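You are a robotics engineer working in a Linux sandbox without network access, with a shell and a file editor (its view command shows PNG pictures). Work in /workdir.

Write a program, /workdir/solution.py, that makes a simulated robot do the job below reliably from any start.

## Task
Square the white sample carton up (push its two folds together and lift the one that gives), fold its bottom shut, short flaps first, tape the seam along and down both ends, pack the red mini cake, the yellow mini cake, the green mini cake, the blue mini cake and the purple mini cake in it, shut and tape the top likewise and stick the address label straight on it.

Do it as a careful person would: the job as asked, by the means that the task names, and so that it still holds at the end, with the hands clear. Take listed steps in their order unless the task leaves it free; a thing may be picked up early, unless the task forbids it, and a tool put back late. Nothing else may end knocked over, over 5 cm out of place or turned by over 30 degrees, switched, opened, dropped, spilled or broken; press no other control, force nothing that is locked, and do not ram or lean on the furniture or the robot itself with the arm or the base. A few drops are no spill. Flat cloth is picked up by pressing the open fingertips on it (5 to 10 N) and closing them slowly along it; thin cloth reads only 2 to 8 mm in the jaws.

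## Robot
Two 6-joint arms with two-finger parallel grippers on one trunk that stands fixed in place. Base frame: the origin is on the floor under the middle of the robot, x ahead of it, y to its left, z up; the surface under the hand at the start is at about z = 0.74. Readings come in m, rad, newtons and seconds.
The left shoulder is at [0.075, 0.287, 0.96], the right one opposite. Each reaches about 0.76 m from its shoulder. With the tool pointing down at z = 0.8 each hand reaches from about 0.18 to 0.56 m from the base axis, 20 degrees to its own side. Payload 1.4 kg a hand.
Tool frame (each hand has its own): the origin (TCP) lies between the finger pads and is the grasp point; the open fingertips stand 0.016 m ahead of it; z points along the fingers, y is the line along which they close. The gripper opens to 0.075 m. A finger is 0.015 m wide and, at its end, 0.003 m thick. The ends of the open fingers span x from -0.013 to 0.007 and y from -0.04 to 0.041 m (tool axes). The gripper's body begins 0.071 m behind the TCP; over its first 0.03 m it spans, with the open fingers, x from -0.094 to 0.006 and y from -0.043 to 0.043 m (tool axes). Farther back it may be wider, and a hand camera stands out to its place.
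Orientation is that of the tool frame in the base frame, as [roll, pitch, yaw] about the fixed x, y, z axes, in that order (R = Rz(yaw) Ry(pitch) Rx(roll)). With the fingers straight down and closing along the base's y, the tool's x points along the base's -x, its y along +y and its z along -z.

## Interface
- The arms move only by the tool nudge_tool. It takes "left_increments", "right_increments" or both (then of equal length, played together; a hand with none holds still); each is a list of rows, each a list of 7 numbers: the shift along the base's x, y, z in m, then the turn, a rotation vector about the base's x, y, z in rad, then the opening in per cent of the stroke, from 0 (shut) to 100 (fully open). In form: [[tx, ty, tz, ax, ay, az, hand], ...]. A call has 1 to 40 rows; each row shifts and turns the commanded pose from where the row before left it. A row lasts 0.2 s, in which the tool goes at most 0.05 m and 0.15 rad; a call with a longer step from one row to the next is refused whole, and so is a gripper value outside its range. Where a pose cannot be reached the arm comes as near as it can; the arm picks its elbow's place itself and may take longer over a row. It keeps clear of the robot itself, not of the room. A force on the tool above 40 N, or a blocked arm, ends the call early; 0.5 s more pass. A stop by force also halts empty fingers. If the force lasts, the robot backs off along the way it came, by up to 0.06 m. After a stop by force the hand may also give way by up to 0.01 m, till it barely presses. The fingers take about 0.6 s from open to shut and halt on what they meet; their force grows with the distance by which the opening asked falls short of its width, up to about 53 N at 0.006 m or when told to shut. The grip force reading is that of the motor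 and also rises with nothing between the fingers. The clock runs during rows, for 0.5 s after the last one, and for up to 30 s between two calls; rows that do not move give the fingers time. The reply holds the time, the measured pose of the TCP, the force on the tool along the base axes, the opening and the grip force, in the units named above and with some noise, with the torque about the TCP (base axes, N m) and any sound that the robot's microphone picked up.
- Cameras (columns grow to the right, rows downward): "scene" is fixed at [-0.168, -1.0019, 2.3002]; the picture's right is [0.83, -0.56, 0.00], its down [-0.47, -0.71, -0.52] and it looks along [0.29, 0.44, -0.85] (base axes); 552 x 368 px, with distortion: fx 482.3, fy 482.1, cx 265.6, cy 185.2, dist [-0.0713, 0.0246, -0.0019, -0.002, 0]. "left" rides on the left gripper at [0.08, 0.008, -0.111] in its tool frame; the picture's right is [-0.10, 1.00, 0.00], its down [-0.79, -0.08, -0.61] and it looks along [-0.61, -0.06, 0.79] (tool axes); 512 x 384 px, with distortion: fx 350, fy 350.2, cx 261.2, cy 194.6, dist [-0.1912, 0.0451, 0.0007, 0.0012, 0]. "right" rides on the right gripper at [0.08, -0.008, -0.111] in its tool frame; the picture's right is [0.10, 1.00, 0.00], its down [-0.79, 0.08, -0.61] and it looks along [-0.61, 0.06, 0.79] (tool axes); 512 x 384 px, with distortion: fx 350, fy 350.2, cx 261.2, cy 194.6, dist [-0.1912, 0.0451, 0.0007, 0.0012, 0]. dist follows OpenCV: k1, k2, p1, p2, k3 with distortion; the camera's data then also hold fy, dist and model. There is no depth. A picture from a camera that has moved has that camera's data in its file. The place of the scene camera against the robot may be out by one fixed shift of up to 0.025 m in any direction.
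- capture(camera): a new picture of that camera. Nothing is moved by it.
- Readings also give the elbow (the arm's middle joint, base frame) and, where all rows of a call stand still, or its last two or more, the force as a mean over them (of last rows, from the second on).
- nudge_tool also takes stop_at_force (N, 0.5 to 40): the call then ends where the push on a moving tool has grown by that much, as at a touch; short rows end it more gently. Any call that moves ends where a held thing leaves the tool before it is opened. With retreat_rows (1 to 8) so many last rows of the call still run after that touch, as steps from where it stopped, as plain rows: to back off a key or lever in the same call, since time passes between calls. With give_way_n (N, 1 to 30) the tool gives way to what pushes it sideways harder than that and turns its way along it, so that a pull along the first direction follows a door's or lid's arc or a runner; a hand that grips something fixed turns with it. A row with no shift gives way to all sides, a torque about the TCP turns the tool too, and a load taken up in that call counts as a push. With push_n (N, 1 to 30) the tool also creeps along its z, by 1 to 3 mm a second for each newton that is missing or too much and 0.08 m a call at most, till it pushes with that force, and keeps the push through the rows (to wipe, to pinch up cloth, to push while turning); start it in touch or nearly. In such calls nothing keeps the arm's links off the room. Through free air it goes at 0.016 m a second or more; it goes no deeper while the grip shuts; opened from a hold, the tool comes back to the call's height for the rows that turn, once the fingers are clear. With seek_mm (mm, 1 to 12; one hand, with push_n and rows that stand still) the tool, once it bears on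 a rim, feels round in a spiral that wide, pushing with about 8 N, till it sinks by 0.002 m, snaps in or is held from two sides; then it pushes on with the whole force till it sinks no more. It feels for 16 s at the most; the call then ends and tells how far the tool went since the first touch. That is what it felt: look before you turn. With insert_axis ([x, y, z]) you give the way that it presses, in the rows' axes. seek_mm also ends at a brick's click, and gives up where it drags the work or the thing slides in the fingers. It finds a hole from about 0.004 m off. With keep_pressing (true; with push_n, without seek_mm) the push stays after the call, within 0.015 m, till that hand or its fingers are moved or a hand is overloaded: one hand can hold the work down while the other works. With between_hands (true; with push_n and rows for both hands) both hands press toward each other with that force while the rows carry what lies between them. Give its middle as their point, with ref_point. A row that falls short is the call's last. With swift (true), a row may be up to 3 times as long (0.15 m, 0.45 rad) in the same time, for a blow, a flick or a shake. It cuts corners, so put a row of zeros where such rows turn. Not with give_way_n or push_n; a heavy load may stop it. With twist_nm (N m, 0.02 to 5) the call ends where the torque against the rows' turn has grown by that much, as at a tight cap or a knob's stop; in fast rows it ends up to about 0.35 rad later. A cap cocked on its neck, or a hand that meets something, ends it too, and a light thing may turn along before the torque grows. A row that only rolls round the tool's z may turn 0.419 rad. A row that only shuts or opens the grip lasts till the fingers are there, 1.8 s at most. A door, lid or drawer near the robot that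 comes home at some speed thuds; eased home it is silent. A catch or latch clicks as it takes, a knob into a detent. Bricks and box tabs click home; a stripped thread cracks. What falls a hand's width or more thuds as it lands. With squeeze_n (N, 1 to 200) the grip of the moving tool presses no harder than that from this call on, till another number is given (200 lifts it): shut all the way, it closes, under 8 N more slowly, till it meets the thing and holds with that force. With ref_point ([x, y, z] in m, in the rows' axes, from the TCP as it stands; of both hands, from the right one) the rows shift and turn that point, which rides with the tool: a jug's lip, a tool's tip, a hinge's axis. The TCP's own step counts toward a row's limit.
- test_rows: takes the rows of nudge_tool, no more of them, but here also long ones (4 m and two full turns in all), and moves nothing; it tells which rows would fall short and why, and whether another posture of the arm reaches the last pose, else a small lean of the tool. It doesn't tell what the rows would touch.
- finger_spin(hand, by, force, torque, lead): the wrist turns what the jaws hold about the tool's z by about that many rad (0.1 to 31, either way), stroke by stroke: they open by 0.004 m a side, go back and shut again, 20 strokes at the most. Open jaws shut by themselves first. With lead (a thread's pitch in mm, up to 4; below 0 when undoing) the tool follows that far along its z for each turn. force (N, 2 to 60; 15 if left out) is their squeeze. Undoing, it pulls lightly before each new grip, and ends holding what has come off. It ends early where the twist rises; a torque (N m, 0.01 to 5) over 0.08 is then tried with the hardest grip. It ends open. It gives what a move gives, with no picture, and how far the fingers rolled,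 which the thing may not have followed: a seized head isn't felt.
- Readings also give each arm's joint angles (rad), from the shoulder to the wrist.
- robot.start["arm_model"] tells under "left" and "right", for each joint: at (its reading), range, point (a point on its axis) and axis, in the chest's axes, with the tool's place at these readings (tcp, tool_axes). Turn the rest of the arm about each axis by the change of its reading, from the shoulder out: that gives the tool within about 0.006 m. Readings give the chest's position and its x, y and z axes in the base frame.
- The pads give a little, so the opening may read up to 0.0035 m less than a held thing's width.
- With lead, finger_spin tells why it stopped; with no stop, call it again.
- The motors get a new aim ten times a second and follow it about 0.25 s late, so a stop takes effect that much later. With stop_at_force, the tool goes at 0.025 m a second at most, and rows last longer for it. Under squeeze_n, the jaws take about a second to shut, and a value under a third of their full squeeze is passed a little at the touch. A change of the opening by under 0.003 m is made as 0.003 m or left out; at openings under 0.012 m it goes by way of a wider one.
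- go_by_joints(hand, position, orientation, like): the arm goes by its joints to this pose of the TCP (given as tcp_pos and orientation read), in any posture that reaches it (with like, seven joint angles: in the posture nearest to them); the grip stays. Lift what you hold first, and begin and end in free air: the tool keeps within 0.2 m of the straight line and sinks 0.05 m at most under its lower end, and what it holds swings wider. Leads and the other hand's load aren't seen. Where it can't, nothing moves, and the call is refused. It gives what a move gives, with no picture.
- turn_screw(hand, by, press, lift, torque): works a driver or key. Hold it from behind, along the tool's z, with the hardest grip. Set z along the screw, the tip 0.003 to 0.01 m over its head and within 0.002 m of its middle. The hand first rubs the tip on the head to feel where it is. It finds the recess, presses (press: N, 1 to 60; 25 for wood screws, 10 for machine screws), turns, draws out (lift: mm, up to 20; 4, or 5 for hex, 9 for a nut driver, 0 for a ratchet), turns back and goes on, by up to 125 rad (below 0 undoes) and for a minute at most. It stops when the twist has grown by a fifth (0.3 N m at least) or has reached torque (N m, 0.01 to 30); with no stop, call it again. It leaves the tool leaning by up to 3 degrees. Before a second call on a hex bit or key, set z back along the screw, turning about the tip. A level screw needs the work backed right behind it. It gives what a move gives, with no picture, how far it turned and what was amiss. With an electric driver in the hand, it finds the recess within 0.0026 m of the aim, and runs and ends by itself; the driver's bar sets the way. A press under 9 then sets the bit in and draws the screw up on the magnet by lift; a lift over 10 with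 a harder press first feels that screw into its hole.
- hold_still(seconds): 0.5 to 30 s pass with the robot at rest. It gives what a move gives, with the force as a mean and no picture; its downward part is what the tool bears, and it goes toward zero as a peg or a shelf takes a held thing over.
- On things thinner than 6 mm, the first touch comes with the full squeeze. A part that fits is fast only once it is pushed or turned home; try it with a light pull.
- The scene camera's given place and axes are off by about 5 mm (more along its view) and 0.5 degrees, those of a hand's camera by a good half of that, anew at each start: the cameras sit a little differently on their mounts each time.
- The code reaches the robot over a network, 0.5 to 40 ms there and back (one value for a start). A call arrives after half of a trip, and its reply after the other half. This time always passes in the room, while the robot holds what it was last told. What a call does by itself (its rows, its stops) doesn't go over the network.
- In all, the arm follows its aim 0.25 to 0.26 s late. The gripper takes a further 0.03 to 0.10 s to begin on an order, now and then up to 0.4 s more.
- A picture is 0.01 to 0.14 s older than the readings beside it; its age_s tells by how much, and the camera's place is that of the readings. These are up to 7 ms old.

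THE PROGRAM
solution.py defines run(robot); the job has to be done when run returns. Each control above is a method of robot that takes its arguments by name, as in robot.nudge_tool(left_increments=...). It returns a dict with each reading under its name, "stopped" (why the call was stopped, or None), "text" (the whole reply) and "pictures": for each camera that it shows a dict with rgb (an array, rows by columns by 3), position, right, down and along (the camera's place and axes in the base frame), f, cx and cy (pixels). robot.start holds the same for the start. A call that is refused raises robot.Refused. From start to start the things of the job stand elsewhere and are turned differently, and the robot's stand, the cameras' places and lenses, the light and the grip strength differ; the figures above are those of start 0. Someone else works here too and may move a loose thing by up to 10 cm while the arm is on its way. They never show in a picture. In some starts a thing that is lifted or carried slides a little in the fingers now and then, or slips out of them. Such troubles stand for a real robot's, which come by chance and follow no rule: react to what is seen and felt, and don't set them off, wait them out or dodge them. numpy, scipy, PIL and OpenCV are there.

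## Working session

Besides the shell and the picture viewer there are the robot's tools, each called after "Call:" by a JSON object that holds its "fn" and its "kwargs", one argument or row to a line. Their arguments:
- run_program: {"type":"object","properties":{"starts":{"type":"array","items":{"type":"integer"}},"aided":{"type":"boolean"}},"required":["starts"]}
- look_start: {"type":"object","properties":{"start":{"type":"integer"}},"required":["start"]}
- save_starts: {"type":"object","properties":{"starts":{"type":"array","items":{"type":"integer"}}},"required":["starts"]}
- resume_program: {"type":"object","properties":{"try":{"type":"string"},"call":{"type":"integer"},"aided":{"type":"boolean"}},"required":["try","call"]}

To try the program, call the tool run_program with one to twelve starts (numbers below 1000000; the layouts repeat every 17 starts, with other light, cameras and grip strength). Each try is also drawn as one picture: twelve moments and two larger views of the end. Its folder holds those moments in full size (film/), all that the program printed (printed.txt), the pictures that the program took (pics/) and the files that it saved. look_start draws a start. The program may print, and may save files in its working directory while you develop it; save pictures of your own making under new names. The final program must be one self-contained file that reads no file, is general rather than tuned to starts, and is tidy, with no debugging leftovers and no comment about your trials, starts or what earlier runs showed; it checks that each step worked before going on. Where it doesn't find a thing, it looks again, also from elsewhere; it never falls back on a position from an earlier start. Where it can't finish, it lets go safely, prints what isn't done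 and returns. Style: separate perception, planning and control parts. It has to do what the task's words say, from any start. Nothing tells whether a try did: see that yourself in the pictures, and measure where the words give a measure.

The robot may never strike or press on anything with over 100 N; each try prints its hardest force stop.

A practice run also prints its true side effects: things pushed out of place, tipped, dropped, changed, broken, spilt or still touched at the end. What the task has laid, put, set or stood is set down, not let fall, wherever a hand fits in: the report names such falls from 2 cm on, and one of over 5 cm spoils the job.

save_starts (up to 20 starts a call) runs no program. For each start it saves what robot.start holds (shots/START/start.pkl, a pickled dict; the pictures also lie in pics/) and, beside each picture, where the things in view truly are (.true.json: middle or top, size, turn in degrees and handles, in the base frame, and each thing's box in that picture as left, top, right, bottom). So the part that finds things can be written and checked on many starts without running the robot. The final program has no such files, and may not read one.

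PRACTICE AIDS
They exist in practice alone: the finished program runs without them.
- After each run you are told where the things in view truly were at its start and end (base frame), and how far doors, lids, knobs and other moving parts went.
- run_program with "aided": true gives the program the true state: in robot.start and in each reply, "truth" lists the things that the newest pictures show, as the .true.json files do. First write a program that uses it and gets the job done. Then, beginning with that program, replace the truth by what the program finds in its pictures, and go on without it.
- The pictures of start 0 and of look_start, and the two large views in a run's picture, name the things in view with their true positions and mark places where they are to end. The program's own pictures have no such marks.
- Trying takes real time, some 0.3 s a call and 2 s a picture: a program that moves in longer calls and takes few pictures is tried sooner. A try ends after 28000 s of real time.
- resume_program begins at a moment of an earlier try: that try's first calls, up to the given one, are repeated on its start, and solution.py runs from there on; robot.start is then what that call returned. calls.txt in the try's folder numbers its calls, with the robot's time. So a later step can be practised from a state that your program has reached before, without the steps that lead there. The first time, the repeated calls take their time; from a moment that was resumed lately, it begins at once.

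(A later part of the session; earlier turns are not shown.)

```bash
cd /workdir/dev; cat plans.py
```

```text
from mover import *


# =====================================================================================
# Planning: the motions of each step
# =====================================================================================
STEEP = ATTITUDES[ATTITUDES[:, 2, 2] < -0.75]
FLAP_ENTRY, PINCH_OPENING, OFF_FLAP = 0.052, 0.035, pose((0, 0, 0.046))
STANDING = ("feeder", "bench", "board", "trunk")
STANDING_YAW, FOLDING_YAW, TAPING_YAW = -70 * DEG, -59 * DEG, -56 * DEG


def plan_view(arms, hand, target, direction, distance=0.42):
    """A pose from which the hand's camera looks at the target, as nearly as can be along the direction."""
    sight = unit(vec(-0.47, -0.046 * SIDE[hand], 0.88))
    options = []
    for reach in (distance, distance - 0.07):
        poses = poses_at([target], ATTITUDES, vec(0.08, 0, -0.111) + reach * sight)[0]
        options.append(poses[ATTITUDES @ sight @ unit(direction) > 0.6])
    poses = np.concatenate(options)
    merits = arms.merits(hand, poses, STROKE, alone=False, ends=0) - 0.1
    other, radii = arms.spheres(OTHER[hand], arms.aimed(OTHER[hand]))
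    eyes = poses[:, :3, 3] + poses[:, :3, :3] @ vec(0.08, 0, -0.111)
    line = eyes[:, None] + np.linspace(0.1, 0.7, 7)[:, None] * (target - eyes)[:, None]
    hidden = np.clip(0.05 - gaps_between((line, np.zeros(7)), (other, radii)), 0, 0.1)
    swing = np.abs(arms.model[hand].rough_joints(poses) - arms.posture(hand)).max(1)
    liking = 0.4 * poses[:, :3, :3] @ sight @ unit(direction) - 0.025 * swing - 2 * hidden + 0.3 * np.linalg.norm(eyes - target, axis=1)
    return best(poses, merits, "look", 0.2, np.where(merits > 0, liking, -9))


def plan_drag(arms, carton, goal, spots):
    """Closed fingertips on spots of the carton's upper side, and their paths as they take it to the goal."""
    cartons = [carton.moved_to(between(carton.T, goal, part)) for part in np.linspace(0, 1, 4)]
    poses = {hand: poses_at([c.at(*spot) for c in cartons], STEEP) for hand, spot in spots.items()}
    merits = {hand: [np.minimum(arms.merits(hand, row, 0, ("carton", "table"), c.blocks(), ends=4), -0.62 - STEEP[:, 2, 2])
                     for row, c in zip(poses[hand], cartons)] for hand in spots}
    if len(spots) == 2:
        return smoothest_pair(arms, poses, merits, 0)
    path, merit = smoothest(poses["right"], merits["right"])
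    return {"right": path}, merit


def clearance(arms, points, names):
    """The least distance between points and the named things."""
    return min(block.distance(points).min() for name in names for block in arms.things[name].blocks())


def fold_tool(hand, flat, along_wall, height):
    """A closed fingertip on the middle line of the flat carton, measured from the middle of its lower long wall."""
    place, yaw = footing(flat)
    u, tilt = heading(yaw), {"left": 32, "right": 25}[hand] * DEG
    return placed(frame(SIDE[hand] * u * np.sin(tilt) - EZ * np.cos(tilt), x=cross(u, EZ)), TIP, tf(on_table(place, yaw), (along_wall, 0, height)))


def on_arc(flat, angle):
    """The right hand on the carton's right fold when the short walls stand at this angle (degrees)."""
    return fold_tool("right", flat, LENGTH / 2 + 0.169 * np.cos(angle * DEG), 0.002 + 0.169 * np.sin(angle * DEG))


def squaring_poses(flat):
    return {"left": np.array([fold_tool("left", flat, *spot) for spot in ((-0.137, 0.004), (-0.12, 0.004), (-0.16, 0.05), (-0.22, 0.12))]),
            "right": np.array([fold_tool("right", flat, 0.31, 0.007)] + [on_arc(flat, angle) for angle in (20, 60, 100, 138)])}


def squaring_sweep(flat):
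    return np.concatenate([lying_carton(*footing(flat), shear * DEG).points() for shear in (88, 0, -48)])


def standing_site(arms, yaw):
    """The pose on the table at which the standing carton is best worked on."""
    sites = [on_table((x, y), yaw) for x in np.arange(0.42, 0.475, 0.01) for y in np.arange(-0.26, -0.155, 0.01)]
    outline, merits = Carton(pose(TOP * EZ)).points(), []
    for site in sites:
        points = tf(site, outline)
        merits.append(10 * min(clearance(arms, points, STANDING), arms.things["bench"].inside(points).min() + 0.06))
    return best(sites, merits, "stand the carton", 0.25, [-norm(site[:2, 3] - (0.44, -0.21)) for site in sites])


def plan_squaring_site(arms, flat):
    """The flat carton at the nearest place where it can be squared and then stood up."""
    here, movable = footing(flat), [name for name in arms.things if name not in (*STANDING, "table")]
    sites = [here] + [(vec(x, y), yaw * DEG) for x in np.arange(0.35, 0.5, 0.02) for y in np.arange(-0.25, -0.16, 0.02) for yaw in (-100, -90, -80)]
    sites.sort(key=lambda site: norm(site[0] - here[0]) + 0.2 * abs(site[1] - here[1]))
    stand, found = standing_site(arms, STANDING_YAW), (-9, flat)
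    with arms.supposing(dict.fromkeys(movable)):
        for place, yaw in sites:
            there = lying_carton(place, yaw, FLAT)
            merit = 10 * min(clearance(arms, squaring_sweep(there), STANDING), arms.things["bench"].inside(np.r_[place, 0]) - 0.08)
            for hand, poses in squaring_poses(there).items():
                if merit > found[0]:
                    merit = min(merit, arms.merits(hand, poses, 0, ("table",)).min())
            if merit > found[0]:
                merit = min(merit, plan_stand_up(arms, lying_carton(place, yaw, 0), stand, HEIGHT / 2 + FLAP)[2] + 0.02)
            if merit > found[0]:
                found = (merit, there)
            if merit > (0.06 if place is here[0] else 0.13):
                break
    require(found[0], "square the carton")
    return flat if separation(found[1], flat) < 0.012 else found[1]


def squaring_zone(arms, flat, there):
    """Points that the carton and the hands pass as it is brought to its site, squared and stood up."""
    way = [flat.moved_to(between(flat.T, there.T, part)).points() for part in (0.33, 0.66) if there is not flat]
    hands = [arms.spheres(hand, poses, 0) for hand, poses in squaring_poses(there).items()]
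    hands = [(centres - radii[:, None] * EZ).reshape(-1, 3) for centres, radii in hands]
    stands = [Carton(raised(standing_site(arms, yaw), TOP)).points() for yaw in (STANDING_YAW, TAPING_YAW)]
    return np.concatenate([squaring_sweep(there)] + way + hands + stands)


def plan_stand_up(arms, carton, site, foot):
    """The right hand's path as it holds the upper flap and rolls the lying carton onto its far end, which is `foot`
    from the middle. Returns the pose that meets the flap, the path, its merit and the carton at the end."""
    corner, apex = vec(0, -(WIDTH + CARD) / 2, -foot), np.arctan2(foot + 0.05, 0.175)
    first, yaw, last = azimuth(carton.T[:3, 0]), azimuth(site[:3, 0]), tf(site, (0, corner[1], 0))
    start = tf(pose((*carton.T[:2, 3], TABLE_Z - corner[1]), lying(first)), corner)
    tips = np.r_[np.linspace(0, apex, 5), np.linspace(apex, PI / 2, 5)[1:]]
    cartons = [carton.moved_to(placed(lying(first + (yaw - first) * part) @ rx(-tip), corner, start + (last - start) * part))
               for tip, part in zip(tips, np.minimum(1, tips / apex))]
    slopes = np.arange(0, 125, 5) * DEG
    grips = np.array([pose((0, side, 0.065), frame(vec(0, np.sin(slant * DEG), -np.cos(slant * DEG)), y=flip * EX))
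                      for side in (-0.04, 0, 0.04) for slant in range(-45, 46, 15) for flip in (1, -1)])
    merits = np.full((len(tips), len(grips), len(slopes)), -1.0)
    for row, c, tip in zip(merits, cartons, tips):
        lead = np.interp(tip, [0, apex, PI / 2], [0, 18 * DEG, -25 * DEG])
        fit = (slopes - tip > lead - 1e-6) & (slopes - tip < (31 if tip == 0 else 46) * DEG)
        flaps = np.array([c.flap(FAR_FLAP, tip - slope) for slope in slopes[fit]])
        row[:, fit] = arms.merits("right", flaps[None] @ grips[:, None], 0.02, ("carton",), c.blocks((FAR_FLAP,)), ends=6)
    meets = np.array([[pose((carton.flap(FAR_FLAP) @ grip)[:3, 3], (cartons[0].flap(FAR_FLAP, -slope) @ grip)[:3, :3]) for slope in slopes[:7]]
                      for grip in grips])
    for back in (0, FLAP_ENTRY):
        merits[0, :, :7] = np.minimum(merits[0, :, :7], arms.merits("right", drawn_back(meets, back), 0.05, ("carton",)) - 0.05)
    leaving = drawn_back(np.array([cartons[-1].flap(FAR_FLAP, PI / 2 - slope) for slope in slopes])[None] @ grips[:, None], 0.045)
    merits[-1] = np.minimum(merits[-1], arms.merits("right", leaving, 0.05, ("carton",)) + 0.05)
    k, chosen, merit = roomiest(merits, 6)
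    return meets[k, chosen[0]], [c.flap(FAR_FLAP, tip - slopes[j]) @ grips[k] for c, tip, j in zip(cartons, tips, chosen)], merit, cartons[-1]


def plan_lay_down(arms, carton):
    """The right fingertip presses beside the far top edge of the upside-down carton, tips it beyond its balance and lets it down
    by sliding up its face. Returns the path, its merit and the lying carton."""
    foot, spot = vec(0, (WIDTH + CARD) / 2, -HEIGHT / 2 - FLAP), vec(0, 0.066, TOP)
    cartons = [carton.moved_to(carton.T @ placed(rx(-tip * DEG), foot, foot)) for tip in (0, 12, 24, 35, 46, 56, 64, 90)]
    points = [c.at(*spot) for c in cartons[:5]]
    poses = poses_at(points + [points[-1] + rise * EZ for rise in (0.03, 0.06, 0.11)], ATTITUDES)
    merits = [np.minimum(arms.merits("right", row, 0, ("carton",), c.blocks(), ends=6), -ATTITUDES[:, :, 2] @ c.T[:3, 2] - upright)
              for row, c, upright in zip(poses, cartons, (0.65, 0.6, 0.5, 0.3, 0.1, -1, -1, -1))]
    return (*smoothest(poses, merits), cartons[-1].other_end())


def plan_turning_site(arms, carton):
    """The upside-down carton at the nearest place where it can be laid down and then stood on its bottom."""
    others = [name for name in arms.things if name not in ("carton", "table")]
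    sites = [carton] + [carton.moved_to(pose((x, y, carton.T[2, 3]), rz(yaw * DEG)))
                        for x in np.arange(0.33, 0.47, 0.025) for y in np.arange(-0.36, -0.2, 0.03) for yaw in (-70, -82, -94)]
    sites.sort(key=lambda site: separation(site, carton))
    stand, found = standing_site(arms, STANDING_YAW), (-9, carton)
    for site in sites:
        sweep = np.concatenate([site.points(), site.points() + 0.19 * site.T[:3, 1]])
        merit = 10 * min(clearance(arms, sweep, others), arms.things["bench"].inside(sweep).min() + 0.06)
        if merit > found[0]:
            _, laying, lying_down = plan_lay_down(arms, site)
            merit = min(merit, laying)
        if merit > found[0]:
            merit = min(merit, plan_stand_up(arms, lying_down, stand, TOP)[2])
        if merit > found[0]:
            found = (merit, site)
        if merit > (0.05 if site is carton else 0.15):
            break
    require(found[0], "turn the carton over")
    return carton if separation(found[1], carton) < 0.015 else found[1]


def flap_grips(key, leans=(0,)):
    """Pinches of a flap's free edge in the flap's frame, by (manner, slant along the edge)."""
    half = (WIDTH, LENGTH)[key[1]] / 2 - 0.025
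    return np.array([[placed(ry(lean * DEG) @ frame(vec(0, np.sin(slant), -np.cos(slant)), y=flip * EX), TIP, (0, side, 0.06))
                      for slant in np.arange(-80, 81, 10) * DEG] for side in np.linspace(-half, half, 7) for flip in (1, -1) for lean in leans])


def pinch_merits(arms, hand, key, grips, cartons, loose):
    """Merits of pinches for holding a flap in all these states of the carton, and for coming and going in the loose ones."""
    return np.min([arms.merits(hand, c.flap(key) @ grips, 0.004, ("carton",), c.blocks((key,))) for c in cartons] +
                  [arms.merits(hand, c.flap(key) @ shift @ grips, PINCH_OPENING, ("carton",), c.blocks((key,)), ends=0)
                   for c in loose for shift in (np.eye(4), OFF_FLAP)] +
                  [arms.merits(hand, loose[0].flap(key) @ grips, 0.004, ("carton",), loose[0].blocks(), ends=12)], 0)


def plan_spread(arms, carton, site, angle):
    """Both hands' paths as they hold the long flaps, slide the carton to the site and bend the flaps outward,
    their merit, and the carton as they leave it."""
    there = Carton(raised(site, carton.T[2, 3] - TABLE_Z), carton.flaps)
    cartons = [carton, there] + [there.folded({key: part * angle for key in LONG_FLAPS}) for part in (0.5, 1)]
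    poses, merits = {}, {}
    for hand, key in zip(SIDE, (FAR_FLAP, NEAR_FLAP)):
        grips = flap_grips(key, (0, 10)).reshape(-1, 4, 4)
        flaps = [carton.flap(key) @ OFF_FLAP] + [c.flap(key) for c in cartons] + [cartons[2].flap(key) @ OFF_FLAP]
        poses[hand], merits[hand] = np.array(flaps)[:, None] @ grips, pinch_merits(arms, hand, key, grips, cartons, cartons[::2])
    return (*best_pair(arms, poses, merits, PINCH_OPENING), cartons[2])


def plan_slide(arms, carton, site):
    """A hand, its path as it holds a long flap and slides the carton to the site, and the carton there."""
    there, options = carton.moved_to(raised(site, carton.T[2, 3] - TABLE_Z)), []
    for hand, key in itertools.product(SIDE, LONG_FLAPS):
        grips = flap_grips(key).reshape(-1, 4, 4)
        merits = pinch_merits(arms, hand, key, grips, [carton, there], [carton, there])
        k = np.argmax(np.minimum(merits, 0.12) + 0.01 * merits - 0.2 * np.abs(grips[:, 1, 3]))
        flaps = (carton.flap(key) @ OFF_FLAP, carton.flap(key), there.flap(key), there.flap(key) @ OFF_FLAP)
        options.append(((hand, [T @ grips[k] for T in flaps], there), merits[k]))
    return best(*zip(*options), "slide the carton")


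def plan_fold(arms, hand, carton, key, last, beside=None):
    """One hand folds a flap to the last angle (degrees): it pinches it and rolls it most of the way, then opens and presses on
    with the outer fingertip. Returns the poses of the pinch, the steps of the roll and those of the fingertip."""
    def at(angle):
        return carton.folded({key: angle * DEG})

    grips, (rolled, force) = flap_grips(key), (62, 5.5) if key in LONG_FLAPS else (55, 3.5)
    pinched = [at(angle) for angle in (carton.flaps[key] / DEG, carton.flaps[key] / DEG / 2 + 12, 24, 45, rolled)]
    stages = [(rolled + 7, 12, 0.02), (rolled + 13, 38, 0.034), (rolled / 2 + 54, 70, 0.04), (last, 95, 0.04)]
    merits, steps = [pinch_merits(arms, hand, key, grips, pinched, pinched[:1])], []
    for angle, lag, opening in stages:
        tips = TIP + grips[..., 0, 1, None] * opening / 2 * EY
        poses = np.array([[at(angle).flap(key) @ placed(ry(lag * DEG) @ grip[:3, :3], tip, tf(grip, TIP) + CARD / 2 * EX)
                           for grip, tip in zip(*row)] for row in zip(grips, tips)])
        merits.append(arms.merits(hand, poses, opening, ("carton",), at(angle).blocks((key,) * (lag < 60)), ends=4))
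        steps.append((poses, tips, opening))
    if beside is not None:
        merits[-1] = kept_apart(arms, hand, poses, merits[-1], opening, beside)
    k, slants, merit = roomiest(np.array(merits), 2)
    require(merit, "fold a flap")
    return ([T @ grips[k, slants[0]] for T in (carton.flap(key) @ OFF_FLAP, carton.flap(key))],
            [Step(c.flap(key) @ grips[k, slants[0]], (1 - force) * EZ) for c in pinched[1:]],
            [Step(poses[k, j], -force * EZ, tips[k, j], opening) for (poses, tips, opening), j in zip(steps, slants[1:])])


def plan_trapping(arms, carton):
    """The folds of the left short flap by the right hand, which stays on it, and of the far flap over it by the left hand."""
    far = plan_fold(arms, "left", carton.folded({LEFT_FLAP: PI / 2}), FAR_FLAP, 90)
    centres, radii = arms.spheres("left", far[0] + [step.T for step in far[1][:3]], PINCH_OPENING)
    edge = carried(carton.flap(FAR_FLAP, 48 * DEG), balls((0, -0.12, 0.08), (0, 0.12, 0.08), 0.012, 13))
    beside = np.concatenate([centres, np.tile(edge[:, :3], (len(centres), 1, 1))], 1), np.r_[radii, edge[:, 3]]
    return plan_fold(arms, "right", carton, LEFT_FLAP, 100, beside), far


def plan_crease(arms, hand, carton, key, last):
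    """Open fingers astride a wall: the inner one presses the folded flap down, then they close on both up to the last angle. Returns the steps."""
    grips, merits, steps = flap_grips(key), [], []
    for angle, gap, force in ((45, 0.02, 0), (75, 0.012, 2), (95, 0.01, 3.5), (115, 0.008, 3.5), (132, 0.002, 4), (143, 0, 3), (last, 0, 2)):
        inner = ry(-angle * DEG) @ vec(CARD / 2, 0, 0.058)
        opening = CARD / 2 + gap - inner[0]
        poses = carton.hinge(*key) @ pose(inner + vec(opening / 2, 0, -0.06)) @ grips
        merits.append(np.minimum(arms.merits(hand, poses, opening, ("carton",), carton.folded({key: PI}).blocks((key,), (key,)), ends=4),
                                 -0.55 - grips[..., 2, 2]))
        steps.append((poses, force, opening))
    k, (j,), merit = roomiest(np.min(merits, 0)[None])
    require(merit, "crease a flap")
    return [Step(poses[k, j], -force * EZ, opening=opening) for poses, force, opening in steps]


def plan_press(arms, hand, carton, spots, opening=0.0, beside=None, what="press on the carton", alone=True):
    """Fingertips that press on the shut carton at one of the spots; open ones stand astride the seam."""
    u, v, up = carton.T[:3, :3].T
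    attitudes = ATTITUDES[ATTITUDES[:, 2, 2] < -0.55]
    if opening:
        attitudes = np.array([frame(u * np.sin(lean) - up * np.cos(lean), y=flip * v) for lean in np.arange(-30, 60, 5) * DEG for flip in (1, -1)])
    poses = poses_at([carton.at(x, y, TOP + 0.002) for x, y in spots], attitudes).reshape(-1, 4, 4)
    top = [Block(carton.T, (-END, END), (-WIDTH / 2, WIDTH / 2), (-TOP, TOP))]
    merits = np.minimum(*(arms.merits(hand, T, opening, ("carton",), top, alone, ends=4) for T in (poses, pose(0.05 * EZ) @ poses)))
    if beside is not None:
        merits = kept_apart(arms, hand, poses, merits, opening, beside)
    return best(poses, merits, what, 0.25, -0.03 * poses[:, 2, 2])


def gun_grip(slant, along_handle, flip, lean=0):
    """The tool on the handle of the lying gun, slanted along it and leaning across it (degrees)."""
    return pose((along_handle, 0.033, -0.007), rx(-lean * DEG) @ frame(vec(np.sin(slant * DEG), 0, -np.cos(slant * DEG)), x=flip * EX))


TAPING_GRIP = gun_grip(12, -0.188, 1)
CARRYING_GRIPS = np.array([TAPING_GRIP] + [gun_grip(slant, along_handle, -1, lean) for lean in (0, 7, 14, 21)
                                           for slant, along_handle in ((10, -0.215), (25, -0.2), (40, -0.195))])


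def gun_merits(arms, gun, grips):
    poses = gun.T @ grips
    return np.minimum(*(arms.merits("right", T, 0.045, ("gun", "table"), gun.blocks()[:2]) for T in (poses, pose(0.06 * EZ) @ poses)))


def gun_upright(carton, x, z, raised):
    """The gun with its roller at (x, z) on the seam's plane, rolling toward -x, the handle raised so many degrees from that way."""
    ahead = -unit(carton.T[:3, 0] * vec(1, 1, 0))
    return pose(carton.at(x, 0, z), frame(cross(EZ, ahead), x=-np.cos(raised * DEG) * ahead - np.sin(raised * DEG) * EZ))


def cake_grips(tilts, yaws):
    """Poses of the tool in a cake's frame: the fingers close level, and the tool tilts about that line."""
    return np.array([pose((0, 0, 0.029), rz(yaw * DEG) @ ry(tilt * DEG) @ FINGERS_DOWN) for tilt in tilts for yaw in yaws])


CAKE_OPENING, CAKE_TILTS, CAKE_YAWS = 0.075, (-50, -40, -30, -20, -10, 0, 10, 20), range(0, 360, 15)
CAKE_SPOTS = ((-0.076, -0.08, 0.04), (-0.076, -0.08, -0.04), (-0.012, -0.028, 0.04), (-0.012, -0.028, -0.04), (0.028, 0.012, 0))


def cake_merits(arms, hand, name, T):
    """Merits by (tilt, yaw) of the grips on a cake that stands at T."""
    poses = T @ cake_grips(CAKE_TILTS, CAKE_YAWS)
    table = np.minimum(*(arms.merits(hand, P, CAKE_OPENING, (name,), ends=0) * 1.5 for P in (pose(0.008 * EZ) @ poses, pose(0.06 * EZ) @ poses)))
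    return table.reshape(len(CAKE_TILTS), -1)


def later_merit(arms, name, T):
    """The merit of the best grip of either hand on a cake at T, once the open carton stands at its site."""
    with arms.supposing({"carton": ready_to_pack(standing_site(arms, FOLDING_YAW))}):
        return max(cake_merits(arms, hand, name, T).max() for hand in SIDE)


def hemmed_in(arms, name):
    """Whether a cake had better be fetched before the carton stands in the way."""
    T = arms.things[name].T
    return later_merit(arms, name, T) < min(0.12, max(cake_merits(arms, hand, name, T).max() for hand in SIDE) - 0.02)


def plan_cake_move(arms, name, zone, tilts=None):
    """A free spot for a cake clear of the zone's points, where it can be taken again (given tilts: by the right hand with one of them).
    Returns the hand that carries it there, the tilt of its grip and its pose at the spot."""
    cake, others = arms.things[name], [other for other in arms.things if other not in (name, "table")]
    spots = [on_table((x, y)) for x in np.arange(0.22, 0.62, 0.025) for y in np.arange(-0.1, 0.34, 0.025)]
    spots = [T for T in spots if arms.things["bench"].inside(T[:3, 3]) > 0.05 and cake.moved_to(T).blocks()[0].distance(zone).min() > 0.02
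             and clearance(arms, raised(T, 0.02)[None, :3, 3], others) > Cake.RADIUS + 0.022]
    spots.sort(key=lambda T: norm(T[:2, 3] - (0.33, -0.1)) + 0.3 * norm(T[:3, 3] - cake.T[:3, 3]))
    taking, found = {hand: cake_merits(arms, hand, name, cake.T).max(1) for hand in SIDE}, (-9,)
    for T in spots:
        for hand in [hand for hand in SIDE if taking[hand].max() > found[0]]:
            setting = cake_merits(arms, hand, name, T)
            merits = np.minimum(np.minimum(taking[hand], setting.max(1)), 0.15) - 0.0002 * np.abs(CAKE_TILTS)
            retaking = later_merit(arms, name, T) - 0.05 if tilts is None else cake_merits(arms, "right", name, T)[tilts].max()
            merit, tilt = min(merits.max(), retaking), merits.argmax()
            if merit > found[0]:
                found = (merit, hand, tilt, T @ cake_grips([CAKE_TILTS[tilt]], CAKE_YAWS)[setting[tilt].argmax()])
        if found[0] > 0.08:
            break
    require(found[0], "move the %s cake" % name)
    return found[1:]


def plan_packing(arms, carton, number):
    """For each tilt of the grip, the right hand's roomiest way to lower a cake into the carton and slide it along the floor to the
    spot of that number. Returns paths of the tool and their merits."""
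    first, last, y = CAKE_SPOTS[number]
    leans = np.array([pose((0, 0, 0.02 + 0.022 * np.sin(lean * DEG)), expm(heading(way) * lean * DEG)) @ pose((0, 0, -0.02))
                      for lean, count in ((0, 1), (8, 6), (15, 8)) for way in np.arange(count) * 2 * PI / count])
    held = leans[None] @ cake_grips(CAKE_TILTS, CAKE_YAWS)[:, None]
    paths = np.array([carton.T @ pose(vec(*place) + FLOOR * EZ) @ held for place in (
        (0.7 * first, 0, 0.12), (first, y, 0.052), (first, y, 0.006), (last, y, 0.004), (last, y, 0.04))])
    beside = carton.blocks([key for key in carton.flaps if key[0] == -1])
    beside += [Drum(carton.T @ pose((*spot[1:], FLOOR)), Cake.RADIUS + 0.002, (0, Cake.HEIGHT)) for spot in CAKE_SPOTS[:number]]
    merits = np.min([arms.merits("right", poses, 0.066, ("carton", *COLOURS), beside, ends=0) for poses in paths], 0)
    merits = (np.minimum(merits, 0.25) + leans[:, 2, 2] - 1).reshape(len(CAKE_TILTS), -1)
    return paths.reshape(len(paths), len(merits), -1, 4, 4).swapaxes(0, 1)[np.arange(len(merits)), :, merits.argmax(1)], merits.max(1)


LABEL_GRIPS = np.array([pose((0.001 - Feeder.LABEL[0] / 2, 0, 0), frame(rz(skew * DEG) @ ry(pitch * DEG) @ EX, y=flip * EZ))
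                        for skew in (0, -15, 15, -30, 30) for pitch in (20, 30) for flip in (1, -1)])


def label_on(carton, back=0.0, height=0.0, pitch=0.0):
    """The frame of the label as it is brought onto the middle of the carton's top, held at its left end."""
    half = Feeder.LABEL[0] / 2
    return carton.T @ pose((-half - 0.015 - back, 0, TOP + height), ry(pitch * DEG)) @ pose((half, 0, 0))


def plan_gun_move(arms, gun, places, liking, taping=False):
    """A grip on the gun and one of the places (guns) to put it; for taping, one where the taping grip fits."""
    others = [name for name in arms.things if name not in ("gun", "table")]
    first, found = gun_merits(arms, gun, CARRYING_GRIPS), (-9, None, None)
    for k in np.argsort(-np.asarray(liking)):
        place = places[k]
        merit = 10 * min(clearance(arms, place.points(), others), arms.things["bench"].inside(tf(place.T, Gun.CENTRE)) - 0.05)
        if merit > found[0]:
            merits = gun_merits(arms, place, CARRYING_GRIPS)
            both = np.minimum(first, merits)
            chosen = np.argmax(np.minimum(both, 0.06) + 0.01 * both - 0.2 * np.abs(CARRYING_GRIPS[:, 2, 1]))
            merit = min(merit, merits[chosen] + 0.03, merits[0] if taping else 9)
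            if merit > found[0] and first[chosen] > -0.04:
                found = (merit, CARRYING_GRIPS[chosen], place)
        if found[0] > 0.08:
            break
    require(found[0], "move the tape gun")
    return found[1:]


def gun_places(yaws):
    return [Gun.lying_at((x, y), yaw * DEG) for x in np.arange(0.36, 0.53, 0.02) for y in np.arange(-0.72, -0.55, 0.02) for yaw in yaws]


WALL_RUN, TOP_RUN = END + Gun.ROLLER, TOP + Gun.ROLLER
TAPE_PATH = [
    # roller x, z; least and most raise of the handle; force along x, z
    (WALL_RUN + 0.035, TOP - 0.047, 115, 135, 0, 0),
    (WALL_RUN + 0.012, TOP - 0.047, 115, 135, 0, 0),
    (WALL_RUN + 0.004, TOP - 0.047, 115, 135, 0, 0),
    (WALL_RUN, TOP - 0.047, 115, 135, -6, 0),
    (WALL_RUN, TOP - 0.03, 115, 135, -6, 1),
    (WALL_RUN, TOP - 0.014, 110, 130, -6, 1),
    (WALL_RUN, TOP - 0.012, 110, 130, -0.7, 1),
    (WALL_RUN, TOP_RUN + 0.001, 105, 120, 0, 1),
    (END - 0.001, TOP_RUN + 0.003, 95, 110, -0.5, 0),
    (END - 0.007, TOP_RUN, 90, 105, -0.5, -8),
    (END - 0.05, TOP_RUN, 80, 100, -1, -10),
    (0.03, TOP_RUN, 80, 100, -1, -11),
    (-0.02, TOP_RUN, 70, 95, -1, -11),
    (-0.065, TOP_RUN, 60, 90, -1, -11),
    (-0.095, TOP_RUN, 50, 75, -1, -9),
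    (-END + 0.01, TOP_RUN, 45, 60, -0.5, -8),
    (-END + 0.006, TOP_RUN, 35, 50, -0.5, -1),
    (-WALL_RUN - 0.006, TOP_RUN, 30, 40, -1, 0),
    (-WALL_RUN - 0.006, TOP - 0.004, 25, 35, -0.5, -0.5),
    (-WALL_RUN - 0.003, TOP - 0.013, 25, 35, 0, -0.7),
    (-WALL_RUN, TOP - 0.014, 25, 35, 6, -0.7),
    (-WALL_RUN, TOP - 0.03, 25, 30, 6, -0.7),
    (-WALL_RUN, TOP - 0.04, 25, 30, 6, -0.7),
    (-WALL_RUN, TOP - 0.047, 25, 30, 6, -0.7)]
HAND_OVER = 11


def plan_taping(arms, carton, grip):
    """The raise of the gun's handle (degrees) at each point of the tape's path, and the least merit."""
    raises = np.arange(25, 140, 5)
    merits = []
    for x, z, least, most, _, _ in TAPE_PATH:
        row = arms.merits("right", [gun_upright(carton, x, z, raised) @ grip for raised in raises], 0.022, ("carton", "gun"), ends=0)
        merits.append([np.where((raises >= least) & (raises <= most), np.minimum(row, 0.25) - 0.0005 * np.abs(raises - (least + most) / 2), -1)])
    _, chosen, merit = roomiest(np.array(merits), 6)
    return raises[chosen], merit
```

```bash
cd /workdir/dev; cat control.py mover.py
```

```text
from views import *


# =====================================================================================
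# Control: moving the arms
# =====================================================================================
STROKE = 0.075
TIP = vec(0, 0, 0.016)
STIFFNESS = vec(80, 80, 80, 10, 10, 10)


class Step:
    """A true pose of the tool, the force that it is to exert there at one of its points, and its opening."""

    def __init__(self, T, force=(0, 0, 0), at=TIP, opening=None, torque=(0, 0, 0)):
        self.T, self.at, self.opening = T, at, opening
        self.wrench = np.r_[force, cross(T[:3, :3] @ at, force) + torque]

    def shifted(self, shift):
        step = Step(shifted(self.T, shift), at=self.at, opening=self.opening)
        step.wrench = self.wrench
        return step

    def toward(self, other, part):
        step = Step(moved(self.T, difference(self.T, other.T) * part), opening=self.opening + (other.opening - self.opening) * part)
        step.wrench = self.wrench + (other.wrench - self.wrench) * part
        return step


def jacobian(hand, q):
    T, places, axes = chain(hand, q)
    return np.c_[np.cross(axes, T[:3, 3] - places), axes].T


class Arms:
    """Both arms, moved in true coordinates through their calibrated models."""

    def __init__(self, robot):
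        self.robot = robot
        self.reading = robot.start
        self.model = {hand: ArmModel(hand) for hand in SIDE}
        self.aim, self.goal, self.bias = {}, {}, {hand: np.zeros(3) for hand in SIDE}
        self.adrift = set()
        for hand in SIDE:
            self.stay(hand, STROKE)

    def stay(self, hand, opening=None):
        """Take the place where the hand has got to as its aim."""
        self.aim[hand] = self.read_pose(hand)
        self.goal[hand] = Step(self.where(hand), opening=self.goal[hand].opening if opening is None else opening)

    def adopt(self, models):
        self.model = models
        for hand in SIDE:
            self.goal[hand].T = models[hand].true_pose(inverse(hand, self.aim[hand]))

    def joints(self, hand):
        return np.delete(np.array(self.reading[hand + "_joint angles"], float), 2)

    def read_pose(self, hand):
        return pose(self.reading[hand + "_tcp_pos"], Rotation.from_euler("xyz", self.reading[hand + "_orientation"]).as_matrix())

    def where(self, hand):
        """The true pose of the tool."""
        return self.model[hand].true_pose(self.joints(hand))

    def aimed(self, hand):
        return self.goal[hand].T

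    def width(self, hand):
        return self.reading[hand + "_grip_width"]

    def force(self, hand):
        return np.array(self.reading[hand + "_contact_force"], float)

    def pushing(self, hand, at=TIP):
        """The force that the tool exerts at one of its points, judged by how far the joints have given way."""
        q = self.joints(hand)
        J, T, (mass, centre) = jacobian(hand, q), forward(hand, q), self.model[hand].load
        torques = STIFFNESS * (inverse(hand, self.aim[hand]) - q) - J.T @ Step(T, 9.81 * mass * EZ, centre).wrench
        J = J[:3] + np.cross(J[3:].T, T[:3, :3] @ at).T
        friction = vec(0.5, 0.8, 0.8, 0.2, 0.12, 0.12)
        return np.linalg.lstsq(J.T / friction[:, None], torques / friction, rcond=None)[0]

    def look(self, camera):
        picture = self.robot.capture(camera=camera)["pictures"][camera]
        return View(picture, camera, self.joints(camera), self.model[camera]) if camera in SIDE else View(picture)

    def command_for(self, hand, step):
        q = self.model[hand].joints_for(step.T)
        if min((q - JOINT_LOW).min(), (JOINT_HIGH - q).min()) < -0.12:
            raise Failure("a pose is beyond the reach of the %s arm" % hand)
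        mass, centre = self.model[hand].load
        q = q + jacobian(hand, q).T @ (step.wrench + Step(step.T, 9.81 * mass * EZ, centre).wrench) / STIFFNESS
        return forward(hand, np.clip(q, JOINT_LOW + 0.002, JOINT_HIGH - 0.002))

    def commands_for(self, steps):
        """Pairs (commanded pose, step) for each hand, with more of them where a row would be too long."""
        commands = {hand: [(self.aim[hand], None)] for hand in steps}
        for row in zip(*steps.values()):
            changes = [difference(commands[hand][-1][0], self.command_for(hand, step)) for hand, step in zip(steps, row)]
            parts = 1 + int(max(max(norm(d[:3]) / 0.049, norm(d[3:]) / 0.148) for d in changes))
            for hand, step, d in zip(steps, row, changes):
                commands[hand] += [(moved(commands[hand][-1][0], d * (k + 1) / parts), step) for k in range(parts)]
        return {hand: pairs[1:] for hand, pairs in commands.items()}

    def play(self, steps, **options):
        """Send equally long lists of steps, one per hand. Returns why the motion was cut short, or None."""
        commands = self.commands_for(steps)
        for first in range(0, max(map(len, commands.values())), 40):
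            arguments = dict(options)
            for hand in steps:
                rows = arguments[hand + "_increments"] = []
                for T, step in commands[hand][first:first + 40]:
                    rows.append(difference(self.aim[hand], T).tolist() + [100 * min(1, max(0, step.opening / STROKE))])
                    self.aim[hand], self.goal[hand] = T, step
            self.reading = self.robot.nudge_tool(**arguments)
            short = re.search(r"out of reach[^\n]*?row (\d+)[^\n]*", self.reading["text"])
            if self.reading["stopped"] or short:
                self.adrift.update(steps)
                for hand in steps:
                    if self.reading["stopped"]:
                        self.stay(hand)
                    else:
                        self.aim[hand], self.goal[hand] = commands[hand][first + int(short[1]) - 1]
                return self.reading["stopped"] or short[0]
        return None

    def follow(self, paths, speed=0.12, turn=0.5, rest=0, **options):
        """Lead each hand through its poses or steps, all hands in step, at up to speed (m/s) and turn (rad/s)."""
        count = max(map(len, paths.values()))
        paths = {hand: [self.goal[hand]] + [s if isinstance(s, Step) else Step(s) for s in list(path) + [path[-1]] * (count - len(path))]
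                 for hand, path in paths.items()}
        seconds = np.full(count, 1e-6)
        for hand, path in paths.items():
            for k, (a, b) in enumerate(zip(path, path[1:])):
                b.opening = a.opening if b.opening is None else b.opening
                d, sent = difference(a.T, b.T), difference(self.command_for(hand, a), self.command_for(hand, b))
                seconds[k] = max(seconds[k], norm(d[:3]) / speed, norm(d[3:]) / turn, norm(sent[:3]) / 0.21, norm(sent[3:]) / 0.64,
                                 norm(b.wrench[:3] - a.wrench[:3]) / 15, abs(b.opening - a.opening) / 0.125)
        clock = np.r_[0, np.cumsum(seconds)]
        rows = int(np.ceil(clock[-1] / 0.2))
        places = np.interp(np.r_[np.arange(1, rows + 1) / rows, [1] * rest] * clock[-1], clock, np.arange(count + 1))
        return self.play({hand: [path[k].toward(path[k + 1], place - k) for place in places for k in [min(int(place), count - 1)]]
                          for hand, path in paths.items()}, **options)

    def go(self, hand, *path, **options):
        return self.follow({hand: path}, **options)

    def postures_along(self, hand, postures, count=40):
        """Evenly spaced postures from the present one through the given ones."""
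        postures = [self.model[hand].joints_for(self.aimed(hand))] + list(postures)
        knots = np.r_[0, np.cumsum([np.abs(b - a).max() + 1e-9 for a, b in zip(postures, postures[1:])])]
        return np.array([np.interp(np.linspace(0, knots[-1], count + 1)[1:], knots, joint) for joint in np.transpose(postures)]).T

    def swing(self, routes, opening=None, speed=0.21, turn=0.64):
        """Move by the joints through lists of postures, both hands at once."""
        paths = {}
        for hand, postures in routes.items():
            along, self.bias[hand] = self.postures_along(hand, postures), np.zeros(3)
            start, end = self.goal[hand].opening, (opening or {}).get(hand, self.goal[hand].opening)
            paths[hand] = [Step(self.model[hand].true_pose(q), opening=width) for q, width in zip(along, np.linspace(start, end, len(along)))]
        return self.follow(paths, speed, turn)

    def jump(self, hand, q, goal=None):
        """A quick move through free air to joint readings. After it the commanded pose is known for sure."""
        T = forward(hand, q)
        self.reading = self.robot.go_by_joints(hand=hand, position=T[:3, 3].tolist(), like=np.insert(q, 2, 0).tolist(),
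                                               orientation=Rotation.from_matrix(T[:3, :3]).as_euler("xyz").tolist())
        self.aim[hand], self.goal[hand] = T, goal or Step(self.model[hand].true_pose(q), opening=self.goal[hand].opening)
        if self.reading["stopped"]:
            self.stay(hand)
        else:
            self.adrift.discard(hand)
        return self.reading["stopped"]

    def heard(self, sound):
        return sound in str(self.reading.get("heard"))

    def grip(self, hand, opening, rows=3, **options):
        step = self.goal[hand].toward(self.goal[hand], 0)
        step.opening = opening
        return self.play({hand: [step] * rows}, **options)

    def rest(self, seconds=0.5):
        self.reading = self.robot.hold_still(seconds=seconds)

    def settle(self, targets, tolerance=0.0015, tries=3):
        """Make up for the joints' friction till the tools truly stand at their targets."""
        for _ in range(tries):
            errors = {hand: difference(self.where(hand), T) for hand, T in targets.items()}
            off = {hand: d for hand, d in errors.items() if norm(d[:3]) > tolerance or norm(d[3:]) > 10 * tolerance}
            if not off:
                break
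            self.follow({hand: [moved(self.aimed(hand), 0.8 * d)] for hand, d in off.items()})

    def track(self, legs, free=np.eye(3), gain=0.6, meanwhile=None, **options):
        """Follow legs of steps, one leg a call, and make up along the free directions for where the tools fall short.
        Another hand may take plain steps meanwhile."""
        for leg in legs:
            for hand in leg:
                self.bias[hand] = self.bias[hand] @ np.transpose(free) @ free
            paths = {hand: [step.shifted(self.bias[hand]) for step in steps] for hand, steps in leg.items()}
            stop = self.follow({**paths, **(meanwhile or {})}, **options)
            if stop:
                raise Failure("an arm was stopped: %s" % stop)
            for hand, steps in leg.items():
                short = tf(steps[-1].T, steps[-1].at) - tf(self.where(hand), steps[-1].at)
                self.bias[hand] = np.clip(self.bias[hand] + gain * (short @ np.transpose(free)) @ free, -0.03, 0.03)
from search import *


PARK = {"left": vec(-0.5, -0.3, 1.7, 1.3, 1.57, 0), "right": vec(-0.7, -0.3, 1.7, 1.3, 1.57, 0)}
NOTHING = np.zeros((0, 4))


class Mover(Arms):
    """Arms that find their own way among the known things."""

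    def __init__(self, robot):
        super().__init__(robot)
        self.things = {"table": TABLE, "trunk": TRUNK}
        self.held = {hand: NOTHING for hand in SIDE}

    def blocks(self, without=()):
        return [block for name, thing in self.things.items() if name not in without for block in thing.blocks()]

    @contextlib.contextmanager
    def supposing(self, changes):
        """Plan as if the named things were as given; None stands for gone."""
        known = self.things
        self.things = {name: thing for name, thing in {**known, **changes}.items() if thing}
        try:
            yield
        finally:
            self.things = known

    def shape(self, hand, opening=None):
        return np.vstack([hand_balls(hand, self.goal[hand].opening if opening is None else opening), self.held[hand]])

    def posture(self, hand):
        return self.model[hand].joints_for(self.aimed(hand))

    def spheres(self, hand, poses, opening=None):
        return arm_balls(self.model[hand], self.model[hand].rough_joints(np.asarray(poses)), self.shape(hand, opening))

    def room(self, hand, opening=None, without=(), alone=False):
        other = OTHER[hand]
        return Room(self.model[hand], self.shape(hand, opening), self.blocks(without), None if alone else self.spheres(other, self.aimed(other)))

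    def merits(self, hand, poses, opening=None, without=(), touched=(), alone=True, ends=2):
        """How roomy each pose is: the least of joint margin (rad) and clearance (dm).
        The fingers' ends count for nothing, and the hand may come close to the touched blocks."""
        poses = np.asarray(poses)
        postures = self.model[hand].rough_joints(poses.reshape(-1, 4, 4))
        merits = joint_margin(postures)
        reached = merits > -0.05
        if reached.any():
            room = self.room(hand, opening, without, alone)
            room.in_hand = room.in_hand[ends:]
            room_merits = 10 * room.clearance(postures[reached])
            if touched:
                room_merits = np.minimum(room_merits, 0.05 + 20 * gaps(*arm_balls(room.model, postures[reached], room.in_hand), touched))
            merits[reached] = np.minimum(merits[reached], room_merits)
        return merits.reshape(poses.shape[:-2])

    def way(self, hand, target, opening):
        q = self.model[hand].joints_for(target) if np.ndim(target) == 2 else target
        if joint_margin(q) < -0.1:
            raise Failure("a pose is beyond the reach of the %s arm" % hand)
        return self.room(hand, max(self.goal[hand].opening, opening)).route(self.posture(hand), q)

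    def travel(self, targets, opening=None, **options):
        """Move hands to postures or poses, round whatever is in the way; both at once where they stay well apart."""
        opening = {hand: self.goal[hand].opening if opening is None else opening[hand] if isinstance(opening, dict) else opening for hand in targets}
        waiting = list(targets)
        while waiting:
            routes = {hand: route for hand in waiting for route in [self.way(hand, targets[hand], opening[hand])] if route}
            if not routes:
                stuck = OTHER[waiting[0]]
                if len(waiting) < 2 or norm(self.posture(stuck) - PARK[stuck]) < 0.01:
                    raise Failure("the %s arm has no free way" % waiting[0])
                self.travel({stuck: PARK[stuck]})
                continue
            if len(routes) == 2:
                a, b = (arm_balls(self.model[hand], self.postures_along(hand, routes[hand]), self.shape(hand, STROKE)) for hand in SIDE)
                if min(gaps_between((a[0][i], a[1]), (b[0][j], b[1])).min() for i, j in (np.s_[5:, :-5], np.s_[:, :], np.s_[:-5, 5:])) < 0.03:
                    del routes["left"]
            stop = self.swing(routes, opening, **options)
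            if stop:
                raise Failure("an arm was stopped on its way: %s" % stop)
            waiting = [hand for hand in waiting if hand not in routes]
        for hand in self.adrift & set(targets):
            with contextlib.suppress(self.robot.Refused):
                self.jump(hand, inverse(hand, self.aim[hand]), self.goal[hand])

    def take(self, hand, spheres, mass=0.0, centre=(0, 0, 0)):
        """From now on the hand carries these spheres and this mass, given in the tool frame."""
        self.held[hand], self.model[hand].load = spheres, (mass, np.asarray(centre, float))

    def let_go(self, hand, opening):
        self.take(hand, NOTHING)
        self.grip(hand, opening)
```

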